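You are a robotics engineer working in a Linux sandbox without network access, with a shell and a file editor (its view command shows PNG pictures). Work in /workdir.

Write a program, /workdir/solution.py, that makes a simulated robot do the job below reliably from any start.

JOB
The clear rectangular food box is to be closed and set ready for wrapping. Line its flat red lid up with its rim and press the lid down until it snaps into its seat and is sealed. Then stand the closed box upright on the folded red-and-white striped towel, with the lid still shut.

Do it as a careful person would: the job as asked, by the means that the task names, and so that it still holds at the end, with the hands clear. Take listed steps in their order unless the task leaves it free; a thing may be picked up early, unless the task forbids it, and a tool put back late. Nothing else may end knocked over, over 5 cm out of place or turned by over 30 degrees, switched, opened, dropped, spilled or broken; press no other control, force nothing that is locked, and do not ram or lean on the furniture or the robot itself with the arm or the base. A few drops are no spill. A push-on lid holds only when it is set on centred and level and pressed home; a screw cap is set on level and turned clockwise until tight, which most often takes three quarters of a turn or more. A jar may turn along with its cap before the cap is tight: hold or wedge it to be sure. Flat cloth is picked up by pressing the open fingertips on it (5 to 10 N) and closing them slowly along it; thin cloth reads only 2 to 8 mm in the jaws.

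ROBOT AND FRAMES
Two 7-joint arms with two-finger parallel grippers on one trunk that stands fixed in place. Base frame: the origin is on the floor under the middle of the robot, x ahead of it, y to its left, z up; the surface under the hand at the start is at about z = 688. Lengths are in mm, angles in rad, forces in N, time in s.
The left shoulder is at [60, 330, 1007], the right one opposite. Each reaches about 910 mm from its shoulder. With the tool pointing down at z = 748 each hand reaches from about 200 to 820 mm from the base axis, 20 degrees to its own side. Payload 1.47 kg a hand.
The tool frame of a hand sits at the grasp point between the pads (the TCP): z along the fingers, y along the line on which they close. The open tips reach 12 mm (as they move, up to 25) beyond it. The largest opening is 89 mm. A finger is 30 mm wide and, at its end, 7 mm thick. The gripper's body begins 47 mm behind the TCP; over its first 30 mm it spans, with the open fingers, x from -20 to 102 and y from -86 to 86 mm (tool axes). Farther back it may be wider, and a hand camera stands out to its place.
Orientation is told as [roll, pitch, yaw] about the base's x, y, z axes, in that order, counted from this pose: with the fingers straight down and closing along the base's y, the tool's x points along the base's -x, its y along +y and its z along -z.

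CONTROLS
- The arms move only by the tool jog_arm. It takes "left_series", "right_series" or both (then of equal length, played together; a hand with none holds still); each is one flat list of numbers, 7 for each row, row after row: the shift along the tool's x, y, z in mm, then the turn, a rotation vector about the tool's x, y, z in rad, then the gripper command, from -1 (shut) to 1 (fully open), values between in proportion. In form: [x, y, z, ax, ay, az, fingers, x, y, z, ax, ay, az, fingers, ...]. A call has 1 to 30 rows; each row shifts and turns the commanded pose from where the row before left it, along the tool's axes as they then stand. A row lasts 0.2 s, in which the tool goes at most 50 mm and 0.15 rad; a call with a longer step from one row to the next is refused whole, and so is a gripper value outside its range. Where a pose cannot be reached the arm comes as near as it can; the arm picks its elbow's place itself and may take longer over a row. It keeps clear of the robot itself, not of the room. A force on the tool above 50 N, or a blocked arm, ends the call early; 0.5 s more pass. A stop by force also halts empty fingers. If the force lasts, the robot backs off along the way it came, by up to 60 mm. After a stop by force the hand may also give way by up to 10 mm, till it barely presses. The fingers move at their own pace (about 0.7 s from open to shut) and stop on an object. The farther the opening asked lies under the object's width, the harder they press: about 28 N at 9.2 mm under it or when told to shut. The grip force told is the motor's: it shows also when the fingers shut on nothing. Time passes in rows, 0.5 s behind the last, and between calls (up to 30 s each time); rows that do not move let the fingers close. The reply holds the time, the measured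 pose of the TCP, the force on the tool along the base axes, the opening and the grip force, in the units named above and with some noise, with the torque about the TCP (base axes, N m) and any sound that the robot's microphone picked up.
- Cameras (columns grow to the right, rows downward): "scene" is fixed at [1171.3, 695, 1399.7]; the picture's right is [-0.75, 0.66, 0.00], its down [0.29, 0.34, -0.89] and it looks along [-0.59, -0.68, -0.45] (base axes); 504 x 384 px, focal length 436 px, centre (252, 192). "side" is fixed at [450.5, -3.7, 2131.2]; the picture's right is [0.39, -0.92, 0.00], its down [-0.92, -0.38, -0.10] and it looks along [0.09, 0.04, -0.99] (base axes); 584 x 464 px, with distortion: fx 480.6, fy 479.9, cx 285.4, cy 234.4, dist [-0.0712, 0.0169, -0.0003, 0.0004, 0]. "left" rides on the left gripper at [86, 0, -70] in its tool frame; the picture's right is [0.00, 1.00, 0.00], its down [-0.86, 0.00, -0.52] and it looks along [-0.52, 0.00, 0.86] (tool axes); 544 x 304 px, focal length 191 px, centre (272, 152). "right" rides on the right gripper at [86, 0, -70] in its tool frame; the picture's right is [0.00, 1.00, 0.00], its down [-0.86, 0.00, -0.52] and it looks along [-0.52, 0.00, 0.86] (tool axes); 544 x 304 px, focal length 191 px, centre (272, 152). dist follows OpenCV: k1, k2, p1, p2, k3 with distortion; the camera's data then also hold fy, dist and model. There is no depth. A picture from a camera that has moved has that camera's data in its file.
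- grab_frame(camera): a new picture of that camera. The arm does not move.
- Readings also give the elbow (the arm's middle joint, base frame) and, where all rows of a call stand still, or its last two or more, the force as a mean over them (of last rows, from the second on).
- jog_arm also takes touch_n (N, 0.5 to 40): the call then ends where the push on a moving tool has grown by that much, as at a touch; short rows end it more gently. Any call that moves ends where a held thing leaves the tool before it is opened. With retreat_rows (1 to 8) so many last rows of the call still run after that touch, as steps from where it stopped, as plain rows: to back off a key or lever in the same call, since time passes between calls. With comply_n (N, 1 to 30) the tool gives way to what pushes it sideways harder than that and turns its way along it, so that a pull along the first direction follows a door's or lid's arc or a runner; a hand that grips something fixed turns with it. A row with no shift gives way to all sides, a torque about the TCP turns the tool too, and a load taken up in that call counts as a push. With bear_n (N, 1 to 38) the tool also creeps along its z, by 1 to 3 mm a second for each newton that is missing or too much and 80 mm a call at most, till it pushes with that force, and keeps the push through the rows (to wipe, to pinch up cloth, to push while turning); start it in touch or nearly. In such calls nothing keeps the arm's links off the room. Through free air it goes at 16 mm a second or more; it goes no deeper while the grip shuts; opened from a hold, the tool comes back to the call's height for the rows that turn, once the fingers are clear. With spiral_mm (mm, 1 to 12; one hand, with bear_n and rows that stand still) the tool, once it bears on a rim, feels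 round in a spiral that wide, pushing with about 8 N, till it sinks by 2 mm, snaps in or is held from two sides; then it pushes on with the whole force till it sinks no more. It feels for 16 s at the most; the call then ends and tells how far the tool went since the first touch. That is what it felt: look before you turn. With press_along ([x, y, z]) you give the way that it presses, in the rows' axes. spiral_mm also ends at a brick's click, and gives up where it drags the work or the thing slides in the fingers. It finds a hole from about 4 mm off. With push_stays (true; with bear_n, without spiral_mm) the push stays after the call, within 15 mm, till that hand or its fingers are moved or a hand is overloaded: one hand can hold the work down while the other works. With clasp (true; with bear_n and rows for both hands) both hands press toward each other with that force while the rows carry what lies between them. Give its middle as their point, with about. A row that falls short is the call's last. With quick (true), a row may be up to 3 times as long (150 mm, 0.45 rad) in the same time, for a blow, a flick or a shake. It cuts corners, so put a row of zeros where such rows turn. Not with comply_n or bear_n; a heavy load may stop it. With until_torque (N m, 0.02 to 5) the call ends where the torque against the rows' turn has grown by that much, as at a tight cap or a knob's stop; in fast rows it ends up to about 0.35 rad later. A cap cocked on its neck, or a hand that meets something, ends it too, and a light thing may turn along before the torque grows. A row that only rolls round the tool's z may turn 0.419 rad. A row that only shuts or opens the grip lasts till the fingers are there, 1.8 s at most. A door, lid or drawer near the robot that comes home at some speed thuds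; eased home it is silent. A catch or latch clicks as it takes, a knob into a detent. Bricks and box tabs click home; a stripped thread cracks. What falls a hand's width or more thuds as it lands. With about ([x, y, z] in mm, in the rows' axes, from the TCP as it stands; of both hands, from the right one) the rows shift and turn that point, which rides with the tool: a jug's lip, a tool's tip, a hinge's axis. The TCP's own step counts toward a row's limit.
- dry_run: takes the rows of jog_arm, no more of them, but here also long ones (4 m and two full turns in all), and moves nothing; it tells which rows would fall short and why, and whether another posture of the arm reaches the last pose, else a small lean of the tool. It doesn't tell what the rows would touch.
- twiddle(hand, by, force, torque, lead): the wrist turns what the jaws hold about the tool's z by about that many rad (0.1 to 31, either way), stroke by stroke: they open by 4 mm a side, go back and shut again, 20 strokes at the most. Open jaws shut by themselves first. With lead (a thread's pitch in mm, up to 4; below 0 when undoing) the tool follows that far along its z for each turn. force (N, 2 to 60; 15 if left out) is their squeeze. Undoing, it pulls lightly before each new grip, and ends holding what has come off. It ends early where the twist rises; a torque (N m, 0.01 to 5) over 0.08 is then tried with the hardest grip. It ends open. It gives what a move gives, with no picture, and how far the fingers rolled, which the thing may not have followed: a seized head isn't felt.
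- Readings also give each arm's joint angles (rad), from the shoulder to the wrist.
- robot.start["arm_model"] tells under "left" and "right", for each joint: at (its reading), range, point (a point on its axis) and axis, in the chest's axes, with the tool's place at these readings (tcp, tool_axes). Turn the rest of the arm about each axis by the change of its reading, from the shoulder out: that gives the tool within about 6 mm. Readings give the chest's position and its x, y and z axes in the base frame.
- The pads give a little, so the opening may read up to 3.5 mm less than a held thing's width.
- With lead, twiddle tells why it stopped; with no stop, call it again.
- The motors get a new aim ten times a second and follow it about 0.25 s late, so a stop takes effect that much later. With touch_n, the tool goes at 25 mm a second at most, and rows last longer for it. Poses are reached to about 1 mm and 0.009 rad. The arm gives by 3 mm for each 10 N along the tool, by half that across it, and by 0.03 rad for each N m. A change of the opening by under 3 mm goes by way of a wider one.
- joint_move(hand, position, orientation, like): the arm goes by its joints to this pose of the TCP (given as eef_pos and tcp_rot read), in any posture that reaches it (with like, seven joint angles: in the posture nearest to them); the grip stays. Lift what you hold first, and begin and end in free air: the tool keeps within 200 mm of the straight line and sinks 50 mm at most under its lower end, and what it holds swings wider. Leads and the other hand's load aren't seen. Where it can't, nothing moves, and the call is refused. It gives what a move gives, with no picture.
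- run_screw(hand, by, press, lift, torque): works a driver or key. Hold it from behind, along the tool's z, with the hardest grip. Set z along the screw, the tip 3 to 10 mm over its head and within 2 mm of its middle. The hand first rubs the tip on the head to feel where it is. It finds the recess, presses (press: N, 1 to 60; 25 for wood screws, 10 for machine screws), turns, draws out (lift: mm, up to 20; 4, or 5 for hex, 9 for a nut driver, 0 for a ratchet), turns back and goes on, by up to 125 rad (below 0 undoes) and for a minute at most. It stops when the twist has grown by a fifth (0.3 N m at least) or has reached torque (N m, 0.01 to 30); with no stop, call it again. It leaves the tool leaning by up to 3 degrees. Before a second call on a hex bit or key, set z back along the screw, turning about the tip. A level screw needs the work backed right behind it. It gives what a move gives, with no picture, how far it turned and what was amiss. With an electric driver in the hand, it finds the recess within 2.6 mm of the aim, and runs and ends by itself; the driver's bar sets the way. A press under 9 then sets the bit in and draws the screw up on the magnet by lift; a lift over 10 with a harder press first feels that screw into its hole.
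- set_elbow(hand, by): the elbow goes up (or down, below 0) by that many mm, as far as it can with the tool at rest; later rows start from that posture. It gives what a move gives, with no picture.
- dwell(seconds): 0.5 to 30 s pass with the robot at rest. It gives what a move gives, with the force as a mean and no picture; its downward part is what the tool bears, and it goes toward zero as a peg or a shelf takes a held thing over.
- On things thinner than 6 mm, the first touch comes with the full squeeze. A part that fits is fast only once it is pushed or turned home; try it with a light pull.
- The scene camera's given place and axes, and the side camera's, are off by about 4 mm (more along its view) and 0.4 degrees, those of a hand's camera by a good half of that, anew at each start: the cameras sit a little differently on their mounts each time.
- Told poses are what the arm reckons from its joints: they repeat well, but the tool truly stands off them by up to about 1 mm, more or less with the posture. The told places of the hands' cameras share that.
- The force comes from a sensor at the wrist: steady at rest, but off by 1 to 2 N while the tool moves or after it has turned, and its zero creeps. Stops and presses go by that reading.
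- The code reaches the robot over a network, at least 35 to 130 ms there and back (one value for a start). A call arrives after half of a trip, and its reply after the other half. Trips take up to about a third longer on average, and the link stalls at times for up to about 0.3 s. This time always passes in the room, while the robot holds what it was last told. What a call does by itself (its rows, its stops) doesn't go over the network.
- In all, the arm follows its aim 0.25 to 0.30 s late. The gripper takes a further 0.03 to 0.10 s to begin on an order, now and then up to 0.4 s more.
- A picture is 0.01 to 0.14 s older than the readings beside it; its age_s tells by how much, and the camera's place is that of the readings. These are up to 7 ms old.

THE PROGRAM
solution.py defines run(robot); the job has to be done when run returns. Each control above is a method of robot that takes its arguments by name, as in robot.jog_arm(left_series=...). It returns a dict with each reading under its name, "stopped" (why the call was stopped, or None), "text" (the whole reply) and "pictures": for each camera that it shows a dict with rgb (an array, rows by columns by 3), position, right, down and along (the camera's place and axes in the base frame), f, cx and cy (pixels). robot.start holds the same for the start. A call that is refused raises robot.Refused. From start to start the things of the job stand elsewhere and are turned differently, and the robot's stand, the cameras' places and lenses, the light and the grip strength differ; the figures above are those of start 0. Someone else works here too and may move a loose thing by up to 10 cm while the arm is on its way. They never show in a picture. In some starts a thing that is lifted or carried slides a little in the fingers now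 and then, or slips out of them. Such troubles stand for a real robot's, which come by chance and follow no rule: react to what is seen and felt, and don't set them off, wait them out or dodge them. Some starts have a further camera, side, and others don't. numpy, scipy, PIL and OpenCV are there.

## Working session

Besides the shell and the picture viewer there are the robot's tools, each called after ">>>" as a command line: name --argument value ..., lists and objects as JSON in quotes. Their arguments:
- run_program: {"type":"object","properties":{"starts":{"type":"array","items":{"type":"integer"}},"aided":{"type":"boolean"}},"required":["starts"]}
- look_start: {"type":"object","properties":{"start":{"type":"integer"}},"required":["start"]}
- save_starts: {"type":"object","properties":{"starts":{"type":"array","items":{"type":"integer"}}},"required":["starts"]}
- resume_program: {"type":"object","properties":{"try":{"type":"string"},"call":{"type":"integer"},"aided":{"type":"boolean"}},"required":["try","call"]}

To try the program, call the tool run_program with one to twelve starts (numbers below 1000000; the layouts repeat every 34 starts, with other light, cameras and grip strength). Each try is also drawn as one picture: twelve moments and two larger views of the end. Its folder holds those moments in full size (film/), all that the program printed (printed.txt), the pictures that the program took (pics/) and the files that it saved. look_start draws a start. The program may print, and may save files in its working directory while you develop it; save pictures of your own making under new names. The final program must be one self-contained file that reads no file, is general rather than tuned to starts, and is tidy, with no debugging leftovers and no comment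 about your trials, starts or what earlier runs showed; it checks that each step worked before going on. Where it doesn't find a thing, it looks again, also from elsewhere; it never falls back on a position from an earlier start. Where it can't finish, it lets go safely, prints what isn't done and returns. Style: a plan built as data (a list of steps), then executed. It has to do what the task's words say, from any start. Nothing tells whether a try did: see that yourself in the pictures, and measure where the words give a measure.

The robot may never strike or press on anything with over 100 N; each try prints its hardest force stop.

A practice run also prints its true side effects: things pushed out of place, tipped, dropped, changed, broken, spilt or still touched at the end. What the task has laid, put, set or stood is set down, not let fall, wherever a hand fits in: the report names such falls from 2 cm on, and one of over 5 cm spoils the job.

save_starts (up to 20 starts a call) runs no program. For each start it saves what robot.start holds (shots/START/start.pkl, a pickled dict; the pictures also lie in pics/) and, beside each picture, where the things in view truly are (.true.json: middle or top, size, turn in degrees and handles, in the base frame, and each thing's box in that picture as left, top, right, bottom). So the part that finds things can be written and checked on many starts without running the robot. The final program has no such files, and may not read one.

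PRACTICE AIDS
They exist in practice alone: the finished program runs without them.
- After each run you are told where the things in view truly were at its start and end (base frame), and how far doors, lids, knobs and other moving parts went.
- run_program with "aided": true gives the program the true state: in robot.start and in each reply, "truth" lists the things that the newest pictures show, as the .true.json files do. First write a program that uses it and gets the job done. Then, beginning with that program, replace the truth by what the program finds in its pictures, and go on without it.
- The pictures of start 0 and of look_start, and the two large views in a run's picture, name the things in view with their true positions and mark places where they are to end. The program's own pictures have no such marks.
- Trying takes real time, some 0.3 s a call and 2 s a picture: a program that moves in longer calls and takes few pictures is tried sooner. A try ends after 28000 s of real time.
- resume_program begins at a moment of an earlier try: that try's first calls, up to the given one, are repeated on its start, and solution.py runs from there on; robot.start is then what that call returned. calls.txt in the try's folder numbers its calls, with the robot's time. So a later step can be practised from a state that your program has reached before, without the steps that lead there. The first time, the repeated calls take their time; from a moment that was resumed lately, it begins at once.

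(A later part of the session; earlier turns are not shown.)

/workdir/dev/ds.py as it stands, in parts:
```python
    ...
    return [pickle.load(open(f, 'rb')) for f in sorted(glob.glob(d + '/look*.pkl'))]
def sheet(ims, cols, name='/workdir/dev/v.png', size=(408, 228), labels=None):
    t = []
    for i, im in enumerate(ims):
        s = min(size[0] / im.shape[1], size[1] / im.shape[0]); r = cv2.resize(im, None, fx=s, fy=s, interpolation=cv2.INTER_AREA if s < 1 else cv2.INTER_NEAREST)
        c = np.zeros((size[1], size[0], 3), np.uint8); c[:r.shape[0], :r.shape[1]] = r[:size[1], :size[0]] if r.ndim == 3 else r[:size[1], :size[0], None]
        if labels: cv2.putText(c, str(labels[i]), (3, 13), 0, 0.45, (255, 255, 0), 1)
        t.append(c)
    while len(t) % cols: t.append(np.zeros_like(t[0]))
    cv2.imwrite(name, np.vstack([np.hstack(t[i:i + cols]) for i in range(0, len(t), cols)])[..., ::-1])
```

>>> run_program --starts '[20,21,22,23,24,25,26,27,28,29,30,31]'

```text
start 20: the program ran to its end; ended at 184 s after 130 calls; force stops 0; side effects: none; picture: runs/037_start20/film.png
truly, at the start (base frame, mm): food box middle [779.0, -193.0, 940.0], turned 108.0 degrees; folded tea towel middle [756.0, 81.0, 918.0], turned 130.0 degrees; lid middle [552.0, -56.0, 928.0], turned -135.0 degrees
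truly, at the end (base frame, mm): food box middle [756.0, 78.0, 957.0], turned 112.0 degrees; folded tea towel middle [756.0, 81.0, 918.0], turned 130.0 degrees
truly, parts that move: wide unit top drawer slides from 0 (shut) to 420 (open) mm: 0 at the start, 0 to 0 on the way, 0 at the end
   0.0 s  find the lid, the box and the towel
   5.5 s  look at the lid from close by
  13.4 s  slide the box to where both arms reach
          setback: a finger met something on its way to the box's wall
  29.3 s  find the lid, the box and the towel
  31.2 s  look at the lid from close by
  39.5 s  slide the box to where both arms reach
  62.6 s  pick up the lid
  81.1 s  line the lid up with the rim
 110.7 s  press the lid home
 126.7 s  pick up the closed box
 148.1 s  stand the box on the towel
 165.4 s  clear the hands and check the result
Done: the closed box stands on the towel.

start 21: the program ran to its end; ended at 160 s after 115 calls; force stops 0; side effects: none; picture: runs/037_start21/film.png
truly, at the start (base frame, mm): food box middle [639.0, -199.0, 940.0], turned 129.0 degrees; folded tea towel middle [782.0, 201.0, 918.0], turned -146.0 degrees; lid middle [516.0, -21.0, 928.0], turned -135.0 degrees
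truly, at the end (base frame, mm): food box middle [781.0, 199.0, 957.0], turned 116.0 degrees; folded tea towel middle [782.0, 201.0, 918.0], turned -146.0 degrees
truly, parts that move: wide unit top drawer slides from 0 (shut) to 420 (open) mm: 0 at the start, 0 to 0 on the way, 0 at the end
   0.0 s  find the lid, the box and the towel
   5.5 s  look at the lid from close by
  14.4 s  slide the box to where both arms reach
  40.0 s  pick up the lid
  56.8 s  line the lid up with the rim
  87.8 s  press the lid home
 103.3 s  pick up the closed box
 124.6 s  stand the box on the towel
 143.4 s  clear the hands and check the result
Done: the closed box stands on the towel.

start 22: the program ran to its end; ended at 162 s after 114 calls; force stops 0; side effects: none; picture: runs/037_start22/film.png
truly, at the start (base frame, mm): food box middle [764.0, -270.0, 940.0], turned -108.0 degrees; folded tea towel middle [842.0, 180.0, 918.0], turned -167.0 degrees; lid middle [552.0, -56.0, 928.0], turned -135.0 degrees
truly, at the end (base frame, mm): food box middle [844.0, 185.0, 957.0], turned -58.0 degrees; folded tea towel middle [842.0, 180.0, 918.0], turned -167.0 degrees
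truly, parts that move: wide unit top drawer slides from 0 (shut) to 420 (open) mm: 0 at the start, 0 to 0 on the way, 0 at the end; dial turns from 0 (shut) to 355 (open) degrees: 0 at the start, 0 to 0 on the way, 0 at the end
   0.0 s  find the lid, the box and the towel
   5.5 s  look at the lid from close by
  14.3 s  slide the box to where both arms reach
  40.0 s  pick up the lid
  58.8 s  line the lid up with the rim
  89.2 s  press the lid home
 105.8 s  pick up the closed box
 127.8 s  stand the box on the towel
 146.9 s  clear the hands and check the result
Done: the closed box stands on the towel.

start 23: the program ran to its end; ended at 156 s after 115 calls; force stops 0; side effects: none; picture: runs/037_start23/film.png
truly, at the start (base frame, mm): food box middle [710.0, -325.0, 940.0], turned -17.0 degrees; folded tea towel middle [781.0, 159.0, 918.0], turned 109.0 degrees; spray head middle [229.0, -861.0, 1159.0], slid to -0.0 (shut 0.0, open 70.0); lid middle [481.0, -56.0, 928.0], turned -135.0 degrees; tap spout middle [321.0, -955.0, 1256.0], turned to -0.0 degrees (shut 0.0, open 75.0); soap pump middle [657.0, -798.0, 1092.0], slid to -0.0 (shut 0.0, open 13.0); steel pot middle [242.0, -695.0, 764.0], turned -135.0 degrees; mug middle [375.0, -681.0, 772.0], turned -94.0 degrees; mug middle [389.0, -532.0, 772.0], turned -16.0 degrees; tall cut glass middle [495.0, -652.0, 785.0], turned -123.0 degrees; tap lever middle [325.0, -1069.0, 1049.0], turned to 0.0 degrees (shut 0.0, open 32.0); mug middle [457.0, -735.0, 772.0], turned -37.0 degrees; wooden cup middle [320.0, -588.0, 751.0], turned -115.0 degrees; hand soap bottle middle [661.0, -797.0, 992.0], turned -123.0 degrees
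truly, at the end (base frame, mm): food box middle [781.0, 160.0, 957.0], turned -64.0 degrees; folded tea towel middle [781.0, 159.0, 918.0], turned 109.0 degrees
truly, parts that move: spray head slides from 0 (shut) to 70 (open) mm: -0 at the start, -0 to -0 on the way, -0 at the end; tap spout turns from 0 (shut) to 75 (open) degrees: -0 at the start, -0 to -0 on the way, -0 at the end; soap pump slides from 0 (shut) to 13 (open) mm: -0 at the start, -0 to -0 on the way, -0 at the end; tap lever turns from 0 (shut) to 32 (open) degrees: 0 at the start, 0 to 0 on the way, 0 at the end; wide unit top drawer slides from 0 (shut) to 420 (open) mm: 0 at the start, 0 to 0 on the way, 0 at the end; dial turns from 0 (shut) to 355 (open) degrees: 0 at the start, 0 to 0 on the way, 0 at the end
   0.0 s  find the lid, the box and the towel
   5.5 s  look at the lid from close by
  13.7 s  slide the box to where both arms reach
  39.4 s  pick up the lid
  56.8 s  line the lid up with the rim
  87.7 s  press the lid home
 103.0 s  pick up the closed box
 124.0 s  stand the box on the towel
 141.0 s  clear the hands and check the result
Done: the closed box stands on the towel.

start 24: the program ran to its end; ended at 186 s after 128 calls; force stops 0; side effects: none; picture: runs/037_start24/film.png
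truly, at the start (base frame, mm): food box middle [609.0, -206.0, 940.0], turned 130.0 degrees; folded tea towel middle [771.0, 216.0, 918.0], turned -32.0 degrees; lid middle [481.0, -56.0, 928.0], turned -135.0 degrees
truly, at the end (base frame, mm): food box middle [763.0, 217.0, 957.0], turned 118.0 degrees; folded tea towel middle [771.0, 216.0, 918.0], turned -32.0 degrees
truly, parts that move: wide unit top drawer slides from 0 (shut) to 420 (open) mm: 0 at the start, 0 to 0 on the way, 0 at the end
   0.0 s  find the lid, the box and the towel
   5.4 s  look at the lid from close by
  14.0 s  slide the box to where both arms reach
          setback: the box is 91 mm from where it was
  30.8 s  find the lid, the box and the towel
  32.6 s  look at the lid from close by
  41.1 s  slide the box to where both arms reach
  66.4 s  pick up the lid
  83.4 s  line the lid up with the rim
 113.7 s  press the lid home
 128.6 s  pick up the closed box
 149.0 s  stand the box on the towel
 167.0 s  clear the hands and check the result
Done: the closed box stands on the towel.

start 25: the program ran to its end; ended at 152 s after 113 calls; force stops 0; side effects: none; picture: runs/037_start25/film.png
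truly, at the start (base frame, mm): food box middle [824.0, -242.0, 940.0], turned -176.0 degrees; folded tea towel middle [773.0, 139.0, 918.0], turned -81.0 degrees; lid middle [552.0, -56.0, 928.0], turned -135.0 degrees
truly, at the end (base frame, mm): food box middle [773.0, 144.0, 957.0], turned -58.0 degrees; folded tea towel middle [773.0, 139.0, 918.0], turned -81.0 degrees
truly, parts that move: wide unit top drawer slides from 0 (shut) to 420 (open) mm: 0 at the start, 0 to 0 on the way, 0 at the end
   0.0 s  find the lid, the box and the towel
   5.4 s  look at the lid from close by
  13.8 s  slide the box to where both arms reach
  37.7 s  pick up the lid
  54.0 s  line the lid up with the rim
  82.5 s  press the lid home
  97.5 s  pick up the closed box
 117.3 s  stand the box on the towel
 133.8 s  clear the hands and check the result
Done: the closed box stands on the towel.

start 26: the program ran to its end; ended at 162 s after 113 calls; force stops 0; side effects: none; picture: runs/037_start26/film.png
truly, at the start (base frame, mm): food box middle [832.0, -228.0, 940.0], turned -59.0 degrees; folded tea towel middle [758.0, 96.0, 918.0], turned 31.0 degrees; lid middle [552.0, -56.0, 928.0], turned -135.0 degrees
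truly, at the end (base frame, mm): food box middle [759.0, 91.0, 957.0], turned -58.0 degrees; folded tea towel middle [758.0, 96.0, 918.0], turned 31.0 degrees
truly, parts that move: wide unit top drawer slides from 0 (shut) to 420 (open) mm: 0 at the start, 0 to 0 on the way, 0 at the end
   0.0 s  find the lid, the box and the towel
   5.5 s  look at the lid from close by
  13.8 s  slide the box to where both arms reach
  40.0 s  pick up the lid
  58.3 s  line the lid up with the rim
  87.0 s  press the lid home
 102.4 s  pick up the closed box
 123.6 s  stand the box on the towel
 143.6 s  clear the hands and check the result
Done: the closed box stands on the towel.

start 27: the program ran to its end; ended at 167 s after 120 calls; force stops 0; side effects: none; picture: runs/037_start27/film.png
truly, at the start (base frame, mm): food box middle [673.0, -226.0, 940.0], turned -87.0 degrees; folded tea towel middle [734.0, 167.0, 918.0], turned -122.0 degrees; lid middle [481.0, -56.0, 928.0], turned -135.0 degrees
truly, at the end (base frame, mm): food box middle [734.0, 165.0, 957.0], turned -63.0 degrees; folded tea towel middle [734.0, 167.0, 918.0], turned -122.0 degrees
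truly, parts that move: wide unit top drawer slides from 0 (shut) to 420 (open) mm: 0 at the start, 0 to 0 on the way, 0 at the end
   0.0 s  find the lid, the box and the towel
   5.4 s  look at the lid from close by
  13.9 s  slide the box to where both arms reach
  38.2 s  pick up the lid
  54.8 s  line the lid up with the rim
  83.1 s  press the lid home
  97.4 s  pick up the closed box
 117.1 s  stand the box on the towel
          setback: the box has slipped too far in the jaws
 143.8 s  find the lid, the box and the towel
 148.2 s  look at the lid from close by
 152.2 s  clear the hands and check the result
Done: the closed box stands on the towel.

start 28: the program ran to its end; ended at 180 s after 133 calls; force stops 0; side effects: none; picture: runs/037_start28/film.png
truly, at the start (base frame, mm): food box middle [828.0, -288.0, 940.0], turned 67.0 degrees; folded tea towel middle [774.0, 121.0, 918.0], turned -8.0 degrees; lid middle [587.0, -21.0, 928.0], turned -135.0 degrees
truly, at the end (base frame, mm): food box middle [773.0, 117.0, 957.0], turned 111.0 degrees; folded tea towel middle [774.0, 121.0, 918.0], turned -8.0 degrees
truly, parts that move: wide unit top drawer slides from 0 (shut) to 420 (open) mm: 0 at the start, 0 to 0 on the way, 0 at the end
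   0.0 s  find the lid, the box and the towel
   5.5 s  look at the lid from close by
  14.0 s  slide the box to where both arms reach
          setback: the box is 80 mm from where it was
  28.5 s  find the lid, the box and the towel
  30.3 s  look at the lid from close by
  39.3 s  slide the box to where both arms reach
  66.2 s  pick up the lid
  82.0 s  line the lid up with the rim
 112.5 s  press the lid home
 128.0 s  pick up the closed box
 148.4 s  stand the box on the towel
 165.1 s  clear the hands and check the result
Done: the closed box stands on the towel.

start 29: the program ran to its end; ended at 154 s after 113 calls; force stops 0; side effects: none; picture: runs/037_start29/film.png
truly, at the start (base frame, mm): food box middle [716.0, -109.0, 940.0], turned 125.0 degrees; folded tea towel middle [913.0, 274.0, 918.0], turned -36.0 degrees; lid middle [516.0, -21.0, 928.0], turned -135.0 degrees
truly, at the end (base frame, mm): food box middle [921.0, 268.0, 957.0], turned 136.0 degrees; folded tea towel middle [913.0, 274.0, 918.0], turned -36.0 degrees
truly, parts that move: wide unit top drawer slides from 0 (shut) to 420 (open) mm: 0 at the start, 0 to 0 on the way, 0 at the end; dial turns from 0 (shut) to 355 (open) degrees: 0 at the start, 0 to 0 on the way, 0 at the end; kettle switch turns from 0 (shut) to 14 (open) degrees: 0 at the start, 0 to 0 on the way, 0 at the end
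   0.0 s  find the lid, the box and the towel
   5.5 s  look at the lid from close by
  14.7 s  slide the box to where both arms reach
  39.1 s  pick up the lid
  54.9 s  line the lid up with the rim
  83.2 s  press the lid home
  98.2 s  pick up the closed box
 118.1 s  stand the box on the towel
 138.8 s  clear the hands and check the result
Done: the closed box stands on the towel.

start 30: the program ran to its end; ended at 156 s after 115 calls; force stops 0; side effects: none; picture: runs/037_start30/film.png
truly, at the start (base frame, mm): food box middle [607.0, -194.0, 940.0], turned -26.0 degrees; folded tea towel middle [776.0, 181.0, 918.0], turned -173.0 degrees; lid middle [516.0, -21.0, 928.0], turned -135.0 degrees
truly, at the end (base frame, mm): food box middle [782.0, 181.0, 957.0], turned -63.0 degrees; folded tea towel middle [776.0, 181.0, 918.0], turned -173.0 degrees
truly, parts that move: wide unit top drawer slides from 0 (shut) to 420 (open) mm: 0 at the start, 0 to 0 on the way, 0 at the end
   0.0 s  find the lid, the box and the towel
   5.4 s  look at the lid from close by
  13.5 s  slide the box to where both arms reach
  38.1 s  pick up the lid
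  55.4 s  line the lid up with the rim
  86.6 s  press the lid home
 100.7 s  pick up the closed box
 120.7 s  stand the box on the towel
 141.0 s  clear the hands and check the result
Done: the closed box stands on the towel.

start 31: the program ran to its end; ended at 188 s after 131 calls; force stops 0; side effects: none; picture: runs/037_start31/film.png
truly, at the start (base frame, mm): food box middle [762.0, -364.0, 940.0], turned 132.0 degrees; folded tea towel middle [793.0, 106.0, 918.0], turned 122.0 degrees; lid middle [516.0, -92.0, 928.0], turned -135.0 degrees
truly, at the end (base frame, mm): food box middle [797.0, 102.0, 957.0], turned 116.0 degrees; folded tea towel middle [793.0, 106.0, 918.0], turned 122.0 degrees
truly, parts that move: wide unit top drawer slides from 0 (shut) to 420 (open) mm: 0 at the start, 0 to 0 on the way, 0 at the end; dial turns from 0 (shut) to 355 (open) degrees: 0 at the start, 0 to 0 on the way, 0 at the end
   0.0 s  find the lid, the box and the towel
   5.5 s  look at the lid from close by
  14.0 s  slide the box to where both arms reach
          setback: the box is 97 mm from where it was
  33.9 s  find the lid, the box and the towel
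  35.7 s  look at the lid from close by
  43.9 s  slide the box to where both arms reach
  70.8 s  pick up the lid
  86.6 s  line the lid up with the rim
 116.5 s  press the lid home
 131.2 s  pick up the closed box
 151.4 s  stand the box on the towel
 169.1 s  clear the hands and check the result
Done: the closed box stands on the towel.
```

```bash
cd /workdir; cmp solution.py dev/final_a.py && echo same; ls runs/037_start27 runs/037_start27/film; ls runs/037_start27/pics | tail -12; tail -22 runs/037_start27/calls.txt | cut -c1-200; grep -il "snap" -r runs/037_start27 | head
```

```text
same
runs/037_start27:
calls.txt
film
film.png
pics
printed.txt
solution.py

runs/037_start27/film:
00_0s.png
01_14s.png
02_32s.png
03_51s.png
04_64s.png
05_84s.png
06_95s.png
07_111s.png
08_119s.png
09_132s.png
10_148s.png
11_167s.png
128_left.json
128_left.png
134_left.json
134_left.png
135_left.json
135_left.png
136_right.json
136_right.png
137_scene.json
137_scene.png
138_side.json
138_side.png
99 136.0 s grab_frame
100 137.2 s jog_arm
101 138.0 s jog_arm
102 143.8 s joint_move
103 148.2 s jog_arm
104 148.2 s grab_frame
105 148.3 s grab_frame
106 148.4 s grab_frame
107 148.5 s grab_frame
108 152.2 s jog_arm
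109 152.3 s grab_frame
110 153.3 s jog_arm
111 156.5 s jog_arm
112 160.5 s jog_arm
113 162.0 s jog_arm
114 162.1 s grab_frame
115 162.2 s grab_frame
116 162.3 s grab_frame
117 162.4 s grab_frame
118 162.5 s grab_frame
119 163.5 s jog_arm
120 166.7 s jog_arm
runs/037_start27/solution.py
```

View /workdir/runs/037_start27/film.png

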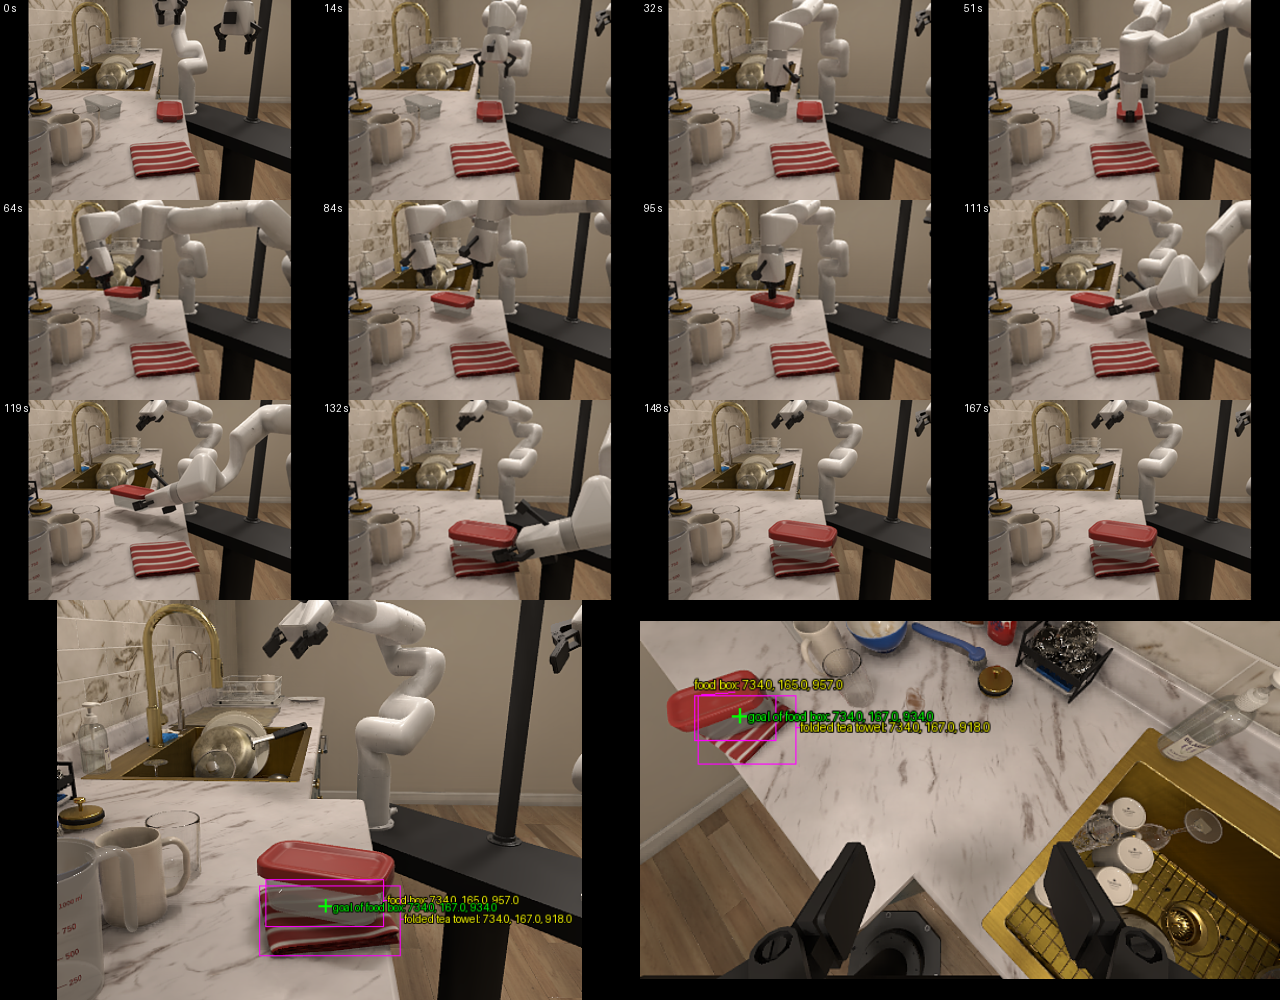

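```bash
cd /workdir; cat > dev/ends.py <<'E'
import sys,glob,cv2,numpy as np
tiles=[]
for r in sorted(glob.glob('/workdir/runs/'+sys.argv[1])):
    f=sorted(glob.glob(r+'/film/*.png'))[-1]; im=cv2.resize(cv2.imread(f),(400,305))
    cv2.putText(im,r.split('_')[-1],(6,22),0,0.7,(0,255,255),2); tiles.append(im)
while len(tiles)%4: tiles.append(np.zeros_like(tiles[0]))
cv2.imwrite('/workdir/dev/ends.png',np.vstack([np.hstack(tiles[i:i+4]) for i in range(0,len(tiles),4)]))
E
python dev/ends.py '037_*'; head -26 runs/037_start20/calls.txt; ls runs/037_start20/pics | grep png | head -24
```

```text
1 5.5 s jog_arm
2 5.6 s grab_frame
3 5.8 s grab_frame
4 6.0 s grab_frame
5 6.2 s grab_frame
6 13.4 s jog_arm
7 13.6 s grab_frame
8 15.8 s jog_arm
9 15.9 s grab_frame
10 20.1 s jog_arm
11 20.3 s grab_frame
12 21.5 s jog_arm
13 22.8 s jog_arm
14 24.5 s jog_arm
15 25.3 s jog_arm
16 26.2 s jog_arm
17 29.3 s jog_arm
18 31.2 s jog_arm
19 31.3 s grab_frame
20 31.5 s grab_frame
21 31.7 s grab_frame
22 31.8 s grab_frame
23 39.5 s jog_arm
24 39.6 s grab_frame
25 42.4 s jog_arm
26 42.5 s grab_frame
000_left.png
000_right.png
000_scene.png
000_side.png
003_left.png
004_right.png
005_scene.png
006_side.png
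009_right.png
011_right.png
014_right.png
024_left.png
025_right.png
026_scene.png
027_side.png
030_right.png
032_right.png
035_right.png
038_right.png
047_right.png
051_left.png
052_right.png
055_left.png
056_right.png
```

View /workdir/dev/ends.png

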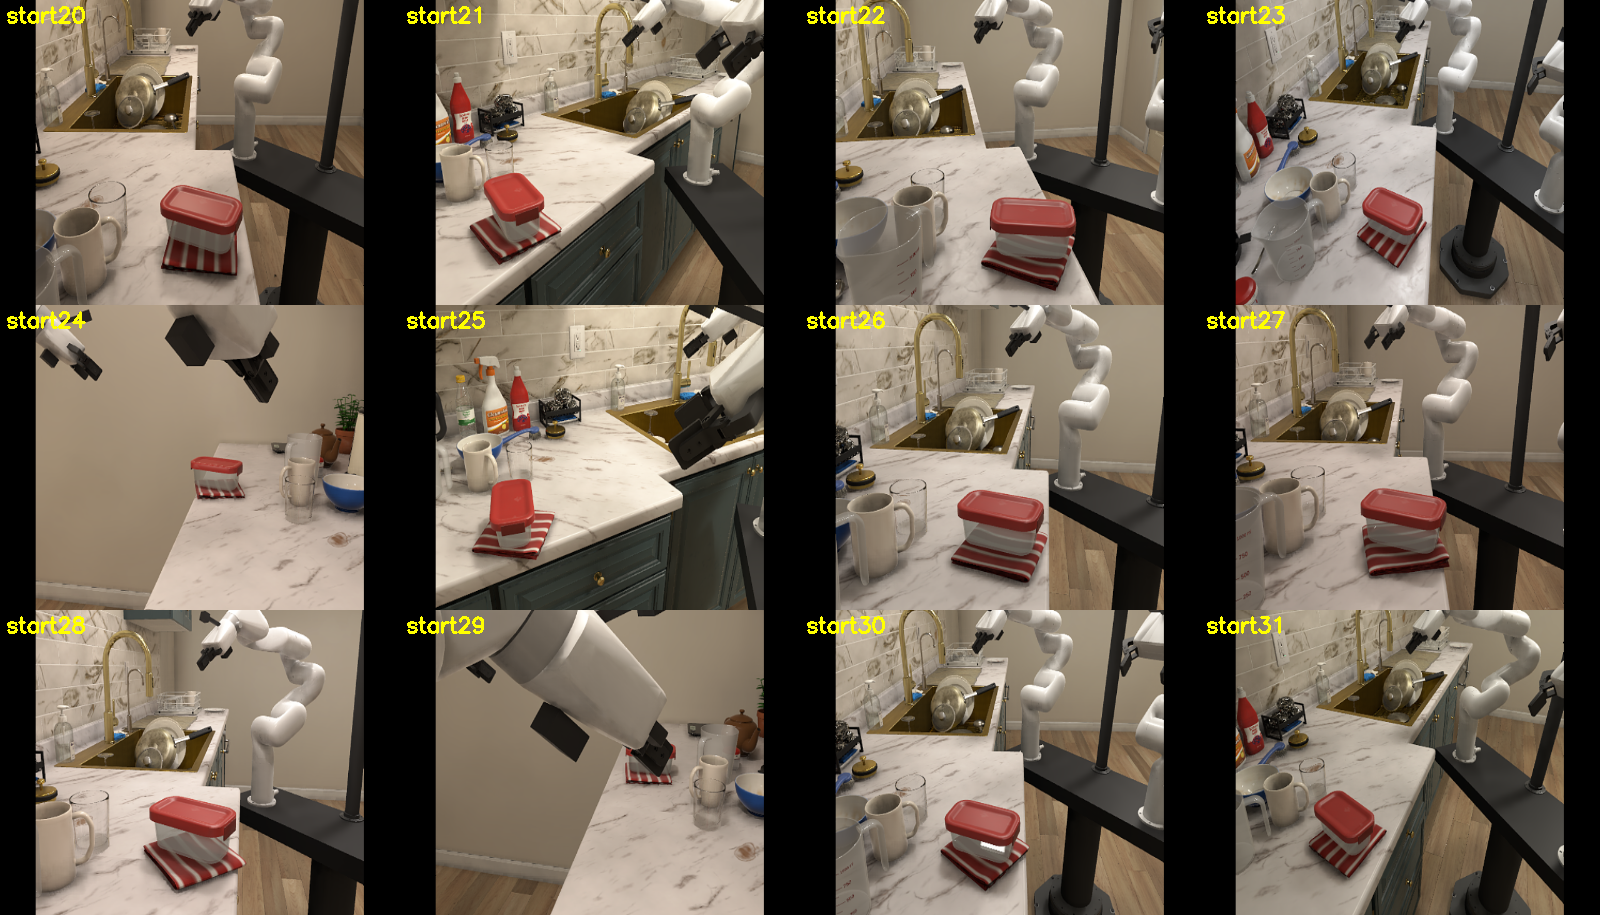

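```bash
cd /workdir; python - <<'E'
import cv2,glob,numpy as np
def im(p,t):
    a=cv2.resize(cv2.imread(p),(544,304) if 'scene' not in p else (400,304)); a=cv2.copyMakeBorder(a,0,0,0,544-a.shape[1],cv2.BORDER_CONSTANT); cv2.putText(a,t,(6,22),0,0.6,(0,255,255),2); return a
R='runs/037_start20/pics/'
L=sorted(glob.glob('runs/037_start29/pics/*left.png'))
t=[im(R+'005_scene.png','20 scene before'),im(R+'026_scene.png','20 scene after'),im(R+'014_right.png','20 hand, just before'),im(R+'035_right.png','20 hand, second go'),im(L[-3],'29 after release'),im(L[-1],'29 last look')]
cv2.imwrite('dev/v.png',np.vstack([np.hstack(t[i:i+2]) for i in (0,2,4)]))
E
```

```text
(no output)
```

View /workdir/dev/v.png

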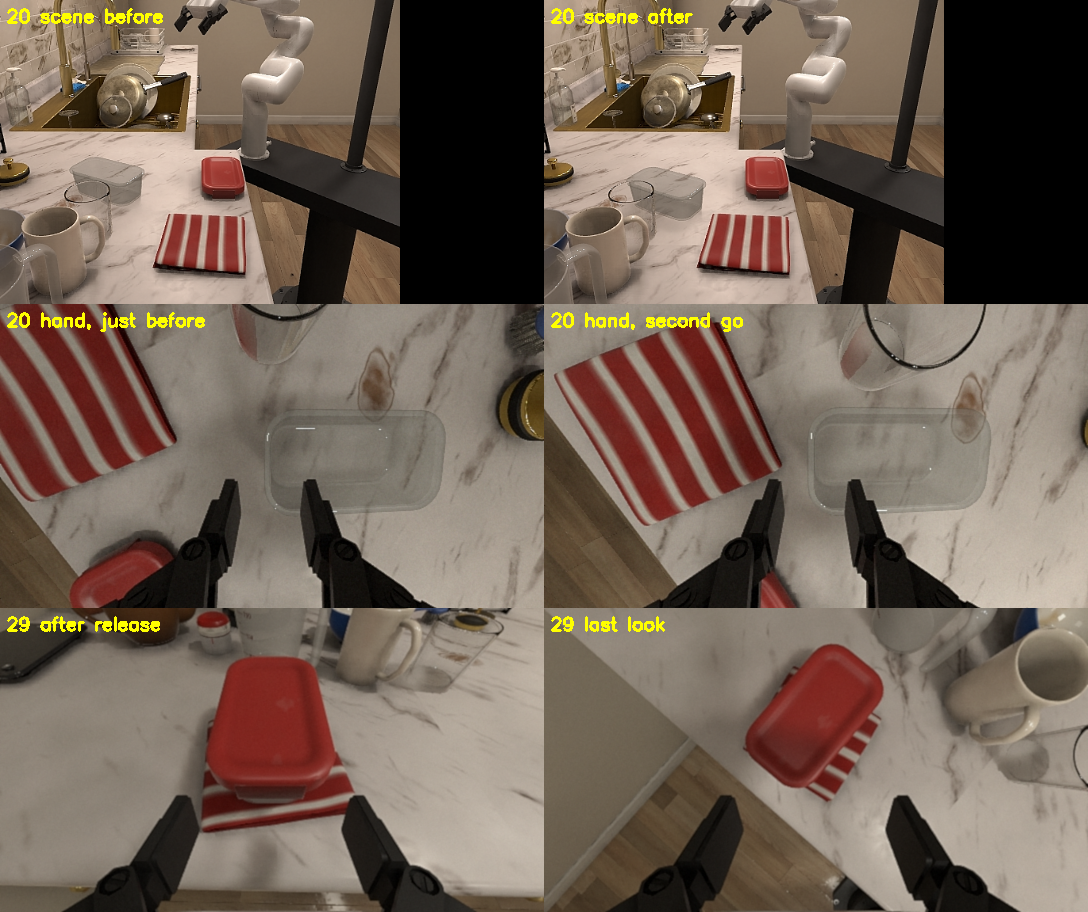

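>>> run_program --starts '[32,33,105,106,181,1234,20507,77777,300001,456789,654321,999983]'

```text
start 32: the program ran to its end; ended at 157 s after 114 calls; force stops 0; side effects: none; picture: runs/038_start32/film.png
truly, at the start (base frame, mm): food box middle [698.0, -262.0, 940.0], turned -122.0 degrees; folded tea towel middle [761.0, 118.0, 918.0], turned -167.0 degrees; lid middle [516.0, -92.0, 928.0], turned -135.0 degrees
truly, at the end (base frame, mm): food box middle [755.0, 120.0, 957.0], turned -64.0 degrees; folded tea towel middle [761.0, 118.0, 918.0], turned -167.0 degrees
truly, parts that move: wide unit top drawer slides from 0 (shut) to 420 (open) mm: 0 at the start, 0 to 0 on the way, 0 at the end
   0.0 s  find the lid, the box and the towel
   5.5 s  look at the lid from close by
  12.5 s  slide the box to where both arms reach
  35.6 s  pick up the lid
  52.9 s  line the lid up with the rim
  82.0 s  press the lid home
  98.1 s  pick up the closed box
 120.0 s  stand the box on the towel
 138.2 s  clear the hands and check the result
Done: the closed box stands on the towel.

start 33: the program ran to its end; ended at 174 s after 128 calls; force stops 0; side effects: none; picture: runs/038_start33/film.png
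truly, at the start (base frame, mm): food box middle [626.0, -281.0, 940.0], turned -115.0 degrees; folded tea towel middle [832.0, 244.0, 918.0], turned -82.0 degrees; spray boost button middle [216.0, -847.0, 1164.0], slid to -0.0 (shut 0.0, open 2.0); spray head middle [229.0, -861.0, 1159.0], slid to -0.0 (shut 0.0, open 70.0); tap spout middle [321.0, -955.0, 1256.0], turned to -0.0 degrees (shut 0.0, open 75.0); lid middle [481.0, -56.0, 928.0], turned -135.0 degrees; soap pump middle [657.0, -798.0, 1092.0], slid to -0.0 (shut 0.0, open 13.0); mug middle [375.0, -681.0, 772.0], turned -94.0 degrees; steel pot middle [242.0, -695.0, 764.0], turned -135.0 degrees; tall cut glass middle [495.0, -652.0, 785.0], turned -123.0 degrees; mug middle [389.0, -532.0, 772.0], turned -16.0 degrees; hand soap bottle middle [661.0, -797.0, 992.0], turned -123.0 degrees; mug middle [457.0, -735.0, 772.0], turned -37.0 degrees; wooden cup middle [320.0, -588.0, 751.0], turned -115.0 degrees; short glass middle [438.0, -590.0, 754.0], turned -105.0 degrees; tap lever middle [325.0, -1069.0, 1049.0], turned to 0.0 degrees (shut 0.0, open 32.0)
truly, at the end (base frame, mm): food box middle [828.0, 248.0, 957.0], turned -59.0 degrees; folded tea towel middle [832.0, 244.0, 918.0], turned -82.0 degrees
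truly, parts that move: spray boost button slides from 0 (shut) to 2 (open) mm: -0 at the start, -0 to -0 on the way, -0 at the end; spray head slides from 0 (shut) to 70 (open) mm: -0 at the start, -0 to -0 on the way, -0 at the end; tap spout turns from 0 (shut) to 75 (open) degrees: -0 at the start, -0 to -0 on the way, -0 at the end; soap pump slides from 0 (shut) to 13 (open) mm: -0 at the start, -0 to -0 on the way, -0 at the end; tap lever turns from 0 (shut) to 32 (open) degrees: 0 at the start, 0 to 0 on the way, 0 at the end; wide unit top drawer slides from 0 (shut) to 420 (open) mm: 0 at the start, 0 to 0 on the way, 0 at the end; dial turns from 0 (shut) to 355 (open) degrees: 0 at the start, 0 to 0 on the way, 0 at the end
   0.0 s  find the lid, the box and the towel
   5.4 s  look at the lid from close by
  13.5 s  slide the box to where both arms reach
          setback: the box is 100 mm from where it was
  27.9 s  find the lid, the box and the towel
  29.6 s  look at the lid from close by
  37.1 s  slide the box to where both arms reach
  63.1 s  pick up the lid
  79.0 s  line the lid up with the rim
 107.7 s  press the lid home
 122.6 s  pick up the closed box
 142.7 s  stand the box on the towel
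 160.1 s  clear the hands and check the result
Done: the closed box stands on the towel.

start 105: the program ran to its end; ended at 197 s after 141 calls; force stops 0; side effects: none; picture: runs/038_start105/film.png
truly, at the start (base frame, mm): food box middle [610.0, 409.0, 940.0], turned 49.0 degrees; folded tea towel middle [384.0, 552.0, 918.0], turned 67.0 degrees; tumbler middle [585.0, 565.0, 956.0], turned -90.0 degrees; lid middle [330.0, 350.0, 928.0], turned -90.0 degrees; mug middle [588.0, 675.0, 965.0], turned -150.0 degrees; spray boost button middle [702.0, -396.0, 1164.0], slid to -0.0 (shut 0.0, open 2.0); spray head middle [720.0, -397.0, 1159.0], slid to -0.0 (shut 0.0, open 70.0); cereal bowl middle [740.0, 660.0, 944.0], turned -90.0 degrees
truly, at the end (base frame, mm): food box middle [390.0, 545.0, 957.0], turned 103.0 degrees; folded tea towel middle [384.0, 552.0, 918.0], turned 67.0 degrees; lid middle [390.0, 545.0, 986.0], turned -77.0 degrees; spray boost button middle [702.0, -396.0, 1164.0], slid to -0.0 (shut 0.0, open 2.0); spray head middle [720.0, -397.0, 1159.0], slid to -0.0 (shut 0.0, open 70.0); tumbler middle [585.0, 565.0, 956.0], turned -90.0 degrees
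truly, parts that move: spray boost button slides from 0 (shut) to 2 (open) mm: -0 at the start, -0 to -0 on the way, -0 at the end; spray head slides from 0 (shut) to 70 (open) mm: -0 at the start, -0 to -0 on the way, -0 at the end; wide unit top drawer slides from 0 (shut) to 420 (open) mm: 0 at the start, 0 to 0 on the way, 0 at the end
   0.0 s  find the lid, the box and the towel
   5.5 s  look at the lid from close by
  12.5 s  slide the box to where both arms reach
          setback: a finger met something on its way to the box's wall
  33.1 s  find the lid, the box and the towel
  34.9 s  look at the lid from close by
  42.1 s  slide the box to where both arms reach
  88.7 s  pick up the lid
 105.1 s  line the lid up with the rim
 130.6 s  press the lid home
 145.3 s  pick up the closed box
 166.2 s  stand the box on the towel
 182.3 s  clear the hands and check the result
Done: the closed box stands on the towel.

start 106: the program ran to its end; ended at 1043 s after 580 calls; force stops 0; side effects: none; picture: runs/038_start106/film.png
truly, at the start (base frame, mm): food box middle [548.0, 251.0, 940.0], turned 28.0 degrees; folded tea towel middle [365.0, 595.0, 918.0], turned 153.0 degrees; lid middle [330.0, 300.0, 928.0], turned -90.0 degrees; spray head middle [720.0, -447.0, 1159.0], slid to -0.0 (shut 0.0, open 70.0); tumbler middle [585.0, 515.0, 956.0], turned -90.0 degrees; steel pot middle [612.0, -320.0, 764.0], turned -90.0 degrees; tap spout middle [852.0, -448.0, 1256.0], turned to -0.0 degrees (shut 0.0, open 75.0)
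truly, at the end (base frame, mm): food box middle [440.0, 275.0, 940.0], turned 90.0 degrees; folded tea towel middle [365.0, 595.0, 918.0], turned 153.0 degrees; lid middle [330.0, 300.0, 928.0], turned -90.0 degrees; spray head middle [720.0, -447.0, 1159.0], slid to -0.0 (shut 0.0, open 70.0); tumbler middle [585.0, 515.0, 956.0], turned -90.0 degrees
truly, parts that move: spray head slides from 0 (shut) to 70 (open) mm: -0 at the start, -0 to -0 on the way, -0 at the end; tap spout turns from 0 (shut) to 75 (open) degrees: -0 at the start, -0 to -0 on the way, -0 at the end; wide unit top drawer slides from 0 (shut) to 420 (open) mm: 0 at the start, 0 to 0 on the way, 0 at the end; spray boost button slides from 0 (shut) to 2 (open) mm: -0 at the start, -0 to -0 on the way, -0 at the end
   0.0 s  find the lid, the box and the towel
   5.5 s  look at the lid from close by
  12.7 s  slide the box to where both arms reach
          setback: the box does not come to stand where both arms reach it
 110.1 s  find the lid, the box and the towel
 112.0 s  look at the lid from close by
 119.2 s  slide the box to where both arms reach
          setback: the box does not come to stand where both arms reach it
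 216.1 s  find the lid, the box and the towel
 218.0 s  look at the lid from close by
 225.3 s  slide the box to where both arms reach
          setback: the box does not come to stand where both arms reach it
 318.3 s  find the lid, the box and the towel
 320.2 s  look at the lid from close by
 328.4 s  slide the box to where both arms reach
          setback: the box does not come to stand where both arms reach it
 423.9 s  find the lid, the box and the towel
 425.8 s  look at the lid from close by
 433.6 s  slide the box to where both arms reach
          setback: the box does not come to stand where both arms reach it
 528.9 s  find the lid, the box and the towel
 530.8 s  look at the lid from close by
 538.3 s  slide the box to where both arms reach
          setback: the box does not come to stand where both arms reach it
 631.8 s  find the lid, the box and the towel
 633.7 s  look at the lid from close by
 640.6 s  slide the box to where both arms reach
          setback: the box does not come to stand where both arms reach it
 734.1 s  find the lid, the box and the towel
 736.0 s  look at the lid from close by
 743.4 s  slide the box to where both arms reach
          setback: the box does not come to stand where both arms reach it
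 837.2 s  find the lid, the box and the towel
 839.1 s  look at the lid from close by
 846.0 s  slide the box to where both arms reach
          setback: the box does not come to stand where both arms reach it
 939.9 s  find the lid, the box and the towel
 941.8 s  look at the lid from close by
 949.5 s  slide the box to where both arms reach
          setback: the box does not come to stand where both arms reach it
Not done: slide the box to where both arms reach; pick up the lid; line the lid up with the rim; press the lid home; draw the closed box to where it can be gripped; pick up the closed box; stand the box on the towel; clear the hands and check the result

start 181: the program ran to its end; ended at 148 s after 113 calls; force stops 0; side effects: none; picture: runs/038_start181/film.png
truly, at the start (base frame, mm): food box middle [607.0, 325.0, 940.0], turned 145.0 degrees; folded tea towel middle [378.0, 633.0, 918.0], turned 109.0 degrees; lid middle [330.0, 300.0, 928.0], turned -90.0 degrees; tumbler middle [585.0, 515.0, 956.0], turned -90.0 degrees; mug middle [588.0, 625.0, 965.0], turned -150.0 degrees
truly, at the end (base frame, mm): food box middle [379.0, 633.0, 957.0], turned 94.0 degrees; folded tea towel middle [378.0, 633.0, 918.0], turned 110.0 degrees; spray boost button middle [702.0, -446.0, 1164.0], slid to -0.0 (shut 0.0, open 2.0); spray head middle [720.0, -447.0, 1159.0], slid to -0.0 (shut 0.0, open 70.0); lid middle [379.0, 633.0, 986.0], turned -86.0 degrees; tumbler middle [585.0, 515.0, 956.0], turned -90.0 degrees
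truly, parts that move: spray head slides from 0 (shut) to 70 (open) mm: -0 at the start, -0 to -0 on the way, -0 at the end; wide unit top drawer slides from 0 (shut) to 420 (open) mm: 0 at the start, 0 to 0 on the way, 0 at the end; spray boost button slides from 0 (shut) to 2 (open) mm: -0 at the start, -0 to -0 on the way, -0 at the end
   0.0 s  find the lid, the box and the towel
   5.5 s  look at the lid from close by
  12.4 s  slide the box to where both arms reach
  37.5 s  pick up the lid
  54.0 s  line the lid up with the rim
  79.9 s  press the lid home
  94.5 s  pick up the closed box
 114.7 s  stand the box on the towel
 131.7 s  clear the hands and check the result
Done: the closed box stands on the towel.

start 1234: the program ran to its end; ended at 180 s after 131 calls; force stops 0; side effects: none; picture: runs/038_start1234/film.png
truly, at the start (base frame, mm): food box middle [709.0, -256.0, 940.0], turned -17.0 degrees; folded tea towel middle [777.0, 213.0, 918.0], turned -47.0 degrees; lid middle [481.0, -56.0, 928.0], turned -135.0 degrees
truly, at the end (base frame, mm): food box middle [780.0, 209.0, 957.0], turned -62.0 degrees; folded tea towel middle [777.0, 213.0, 918.0], turned -47.0 degrees
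truly, parts that move: wide unit top drawer slides from 0 (shut) to 420 (open) mm: 0 at the start, 0 to 0 on the way, 0 at the end; dial turns from 0 (shut) to 355 (open) degrees: 0 at the start, 0 to 0 on the way, 0 at the end
   0.0 s  find the lid, the box and the towel
   5.5 s  look at the lid from close by
  13.6 s  slide the box to where both arms reach
          setback: a finger met something on its way to the box's wall
  32.4 s  find the lid, the box and the towel
  34.1 s  look at the lid from close by
  42.3 s  slide the box to where both arms reach
  69.0 s  pick up the lid
  86.3 s  line the lid up with the rim
 114.7 s  press the lid home
 129.1 s  pick up the closed box
 148.6 s  stand the box on the towel
 164.7 s  clear the hands and check the result
Done: the closed box stands on the towel.

start 20507: the program ran to its end; ended at 236 s after 167 calls; force stops 0; side effects: none; picture: runs/038_start20507/film.png
truly, at the start (base frame, mm): food box middle [770.0, -245.0, 940.0], turned 14.0 degrees; folded tea towel middle [713.0, 89.0, 918.0], turned 52.0 degrees; lid middle [516.0, -21.0, 928.0], turned -135.0 degrees
truly, at the end (base frame, mm): food box middle [716.0, 88.0, 957.0], turned 117.0 degrees; folded tea towel middle [713.0, 89.0, 918.0], turned 52.0 degrees
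truly, parts that move: wide unit top drawer slides from 0 (shut) to 420 (open) mm: 0 at the start, 0 to 0 on the way, 0 at the end
   0.0 s  find the lid, the box and the towel
   5.4 s  look at the lid from close by
  13.8 s  slide the box to where both arms reach
  38.1 s  pick up the lid
  54.7 s  line the lid up with the rim
          setback: the box is not to be seen
  88.5 s  find the lid, the box and the towel
  90.3 s  look at the lid from close by
  95.8 s  slide the box to where both arms reach
 118.4 s  pick up the lid
 136.2 s  line the lid up with the rim
 165.9 s  press the lid home
 180.8 s  pick up the closed box
 201.0 s  stand the box on the towel
 217.9 s  clear the hands and check the result
Done: the closed box stands on the towel.

start 77777: the program ran to its end; ended at 170 s after 118 calls; force stops 0; side effects: none; picture: runs/038_start77777/film.png
truly, at the start (base frame, mm): food box middle [773.0, -210.0, 940.0], turned 151.0 degrees; folded tea towel middle [733.0, 145.0, 918.0], turned 158.0 degrees; lid middle [552.0, 14.0, 928.0], turned -135.0 degrees
truly, at the end (base frame, mm): food box middle [731.0, 150.0, 957.0], turned 121.0 degrees; folded tea towel middle [733.0, 145.0, 918.0], turned 158.0 degrees
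truly, parts that move: wide unit top drawer slides from 0 (shut) to 420 (open) mm: 0 at the start, 0 to 0 on the way, 0 at the end
   0.0 s  find the lid, the box and the towel
   5.5 s  look at the lid from close by
  13.5 s  slide the box to where both arms reach
  46.3 s  pick up the lid
  64.7 s  line the lid up with the rim
  94.6 s  press the lid home
 112.1 s  pick up the closed box
 133.2 s  stand the box on the towel
 151.4 s  clear the hands and check the result
Done: the closed box stands on the towel.

start 300001: the program ran to its end; ended at 165 s after 119 calls; force stops 0; side effects: none; picture: runs/038_start300001/film.png
truly, at the start (base frame, mm): food box middle [773.0, -210.0, 940.0], turned 151.0 degrees; folded tea towel middle [733.0, 145.0, 918.0], turned 158.0 degrees; lid middle [552.0, 14.0, 928.0], turned -135.0 degrees
truly, at the end (base frame, mm): food box middle [734.0, 142.0, 957.0], turned 121.0 degrees; folded tea towel middle [733.0, 145.0, 918.0], turned 158.0 degrees
truly, parts that move: wide unit top drawer slides from 0 (shut) to 420 (open) mm: 0 at the start, 0 to 0 on the way, 0 at the end
   0.0 s  find the lid, the box and the towel
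   5.4 s  look at the lid from close by
  14.1 s  slide the box to where both arms reach
  46.9 s  pick up the lid
  64.2 s  line the lid up with the rim
  96.2 s  press the lid home
 110.7 s  pick up the closed box
 131.4 s  stand the box on the towel
 146.5 s  clear the hands and check the result
Done: the closed box stands on the towel.

start 456789: the program ran to its end; ended at 177 s after 128 calls; force stops 0; side effects: none; picture: runs/038_start456789/film.png
truly, at the start (base frame, mm): food box middle [626.0, -281.0, 940.0], turned -115.0 degrees; folded tea towel middle [832.0, 244.0, 918.0], turned -82.0 degrees; lid middle [481.0, -56.0, 928.0], turned -135.0 degrees
truly, at the end (base frame, mm): food box middle [830.0, 239.0, 957.0], turned -58.0 degrees; folded tea towel middle [832.0, 244.0, 918.0], turned -82.0 degrees
truly, parts that move: wide unit top drawer slides from 0 (shut) to 420 (open) mm: 0 at the start, 0 to 0 on the way, 0 at the end; dial turns from 0 (shut) to 355 (open) degrees: 0 at the start, 0 to 0 on the way, 0 at the end
   0.0 s  find the lid, the box and the towel
   5.5 s  look at the lid from close by
  13.5 s  slide the box to where both arms reach
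          setback: the box is 99 mm from where it was
  27.4 s  find the lid, the box and the towel
  29.2 s  look at the lid from close by
  37.1 s  slide the box to where both arms reach
  63.1 s  pick up the lid
  80.5 s  line the lid up with the rim
 108.7 s  press the lid home
 124.4 s  pick up the closed box
 144.5 s  stand the box on the towel
 161.9 s  clear the hands and check the result
Done: the closed box stands on the towel.

start 654321: the program ran to its end; ended at 153 s after 114 calls; force stops 0; side effects: none; picture: runs/038_start654321/film.png
truly, at the start (base frame, mm): food box middle [824.0, -242.0, 940.0], turned -176.0 degrees; folded tea towel middle [773.0, 139.0, 918.0], turned -81.0 degrees; lid middle [552.0, -56.0, 928.0], turned -135.0 degrees
truly, at the end (base frame, mm): food box middle [773.0, 135.0, 957.0], turned -59.0 degrees; folded tea towel middle [773.0, 139.0, 918.0], turned -81.0 degrees
truly, parts that move: wide unit top drawer slides from 0 (shut) to 420 (open) mm: 0 at the start, 0 to 0 on the way, 0 at the end
   0.0 s  find the lid, the box and the towel
   5.5 s  look at the lid from close by
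  13.6 s  slide the box to where both arms reach
  37.0 s  pick up the lid
  52.9 s  line the lid up with the rim
  81.2 s  press the lid home
  96.4 s  pick up the closed box
 117.4 s  stand the box on the towel
 133.5 s  clear the hands and check the result
Done: the closed box stands on the towel.

start 999983: the program ran to its end; ended at 163 s after 115 calls; force stops 0; side effects: none; picture: runs/038_start999983/film.png
truly, at the start (base frame, mm): food box middle [718.0, -268.0, 940.0], turned 21.0 degrees; folded tea towel middle [725.0, 91.0, 918.0], turned -69.0 degrees; lid middle [516.0, -21.0, 928.0], turned -135.0 degrees
truly, at the end (base frame, mm): food box middle [725.0, 85.0, 957.0], turned 115.0 degrees; folded tea towel middle [725.0, 91.0, 918.0], turned -69.0 degrees
truly, parts that move: wide unit top drawer slides from 0 (shut) to 420 (open) mm: 0 at the start, 0 to 0 on the way, 0 at the end
   0.0 s  find the lid, the box and the towel
   5.5 s  look at the lid from close by
  14.1 s  slide the box to where both arms reach
  39.4 s  pick up the lid
  57.8 s  line the lid up with the rim
  88.8 s  press the lid home
 104.7 s  pick up the closed box
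 125.7 s  stand the box on the towel
 145.0 s  clear the hands and check the result
Done: the closed box stands on the towel.
```

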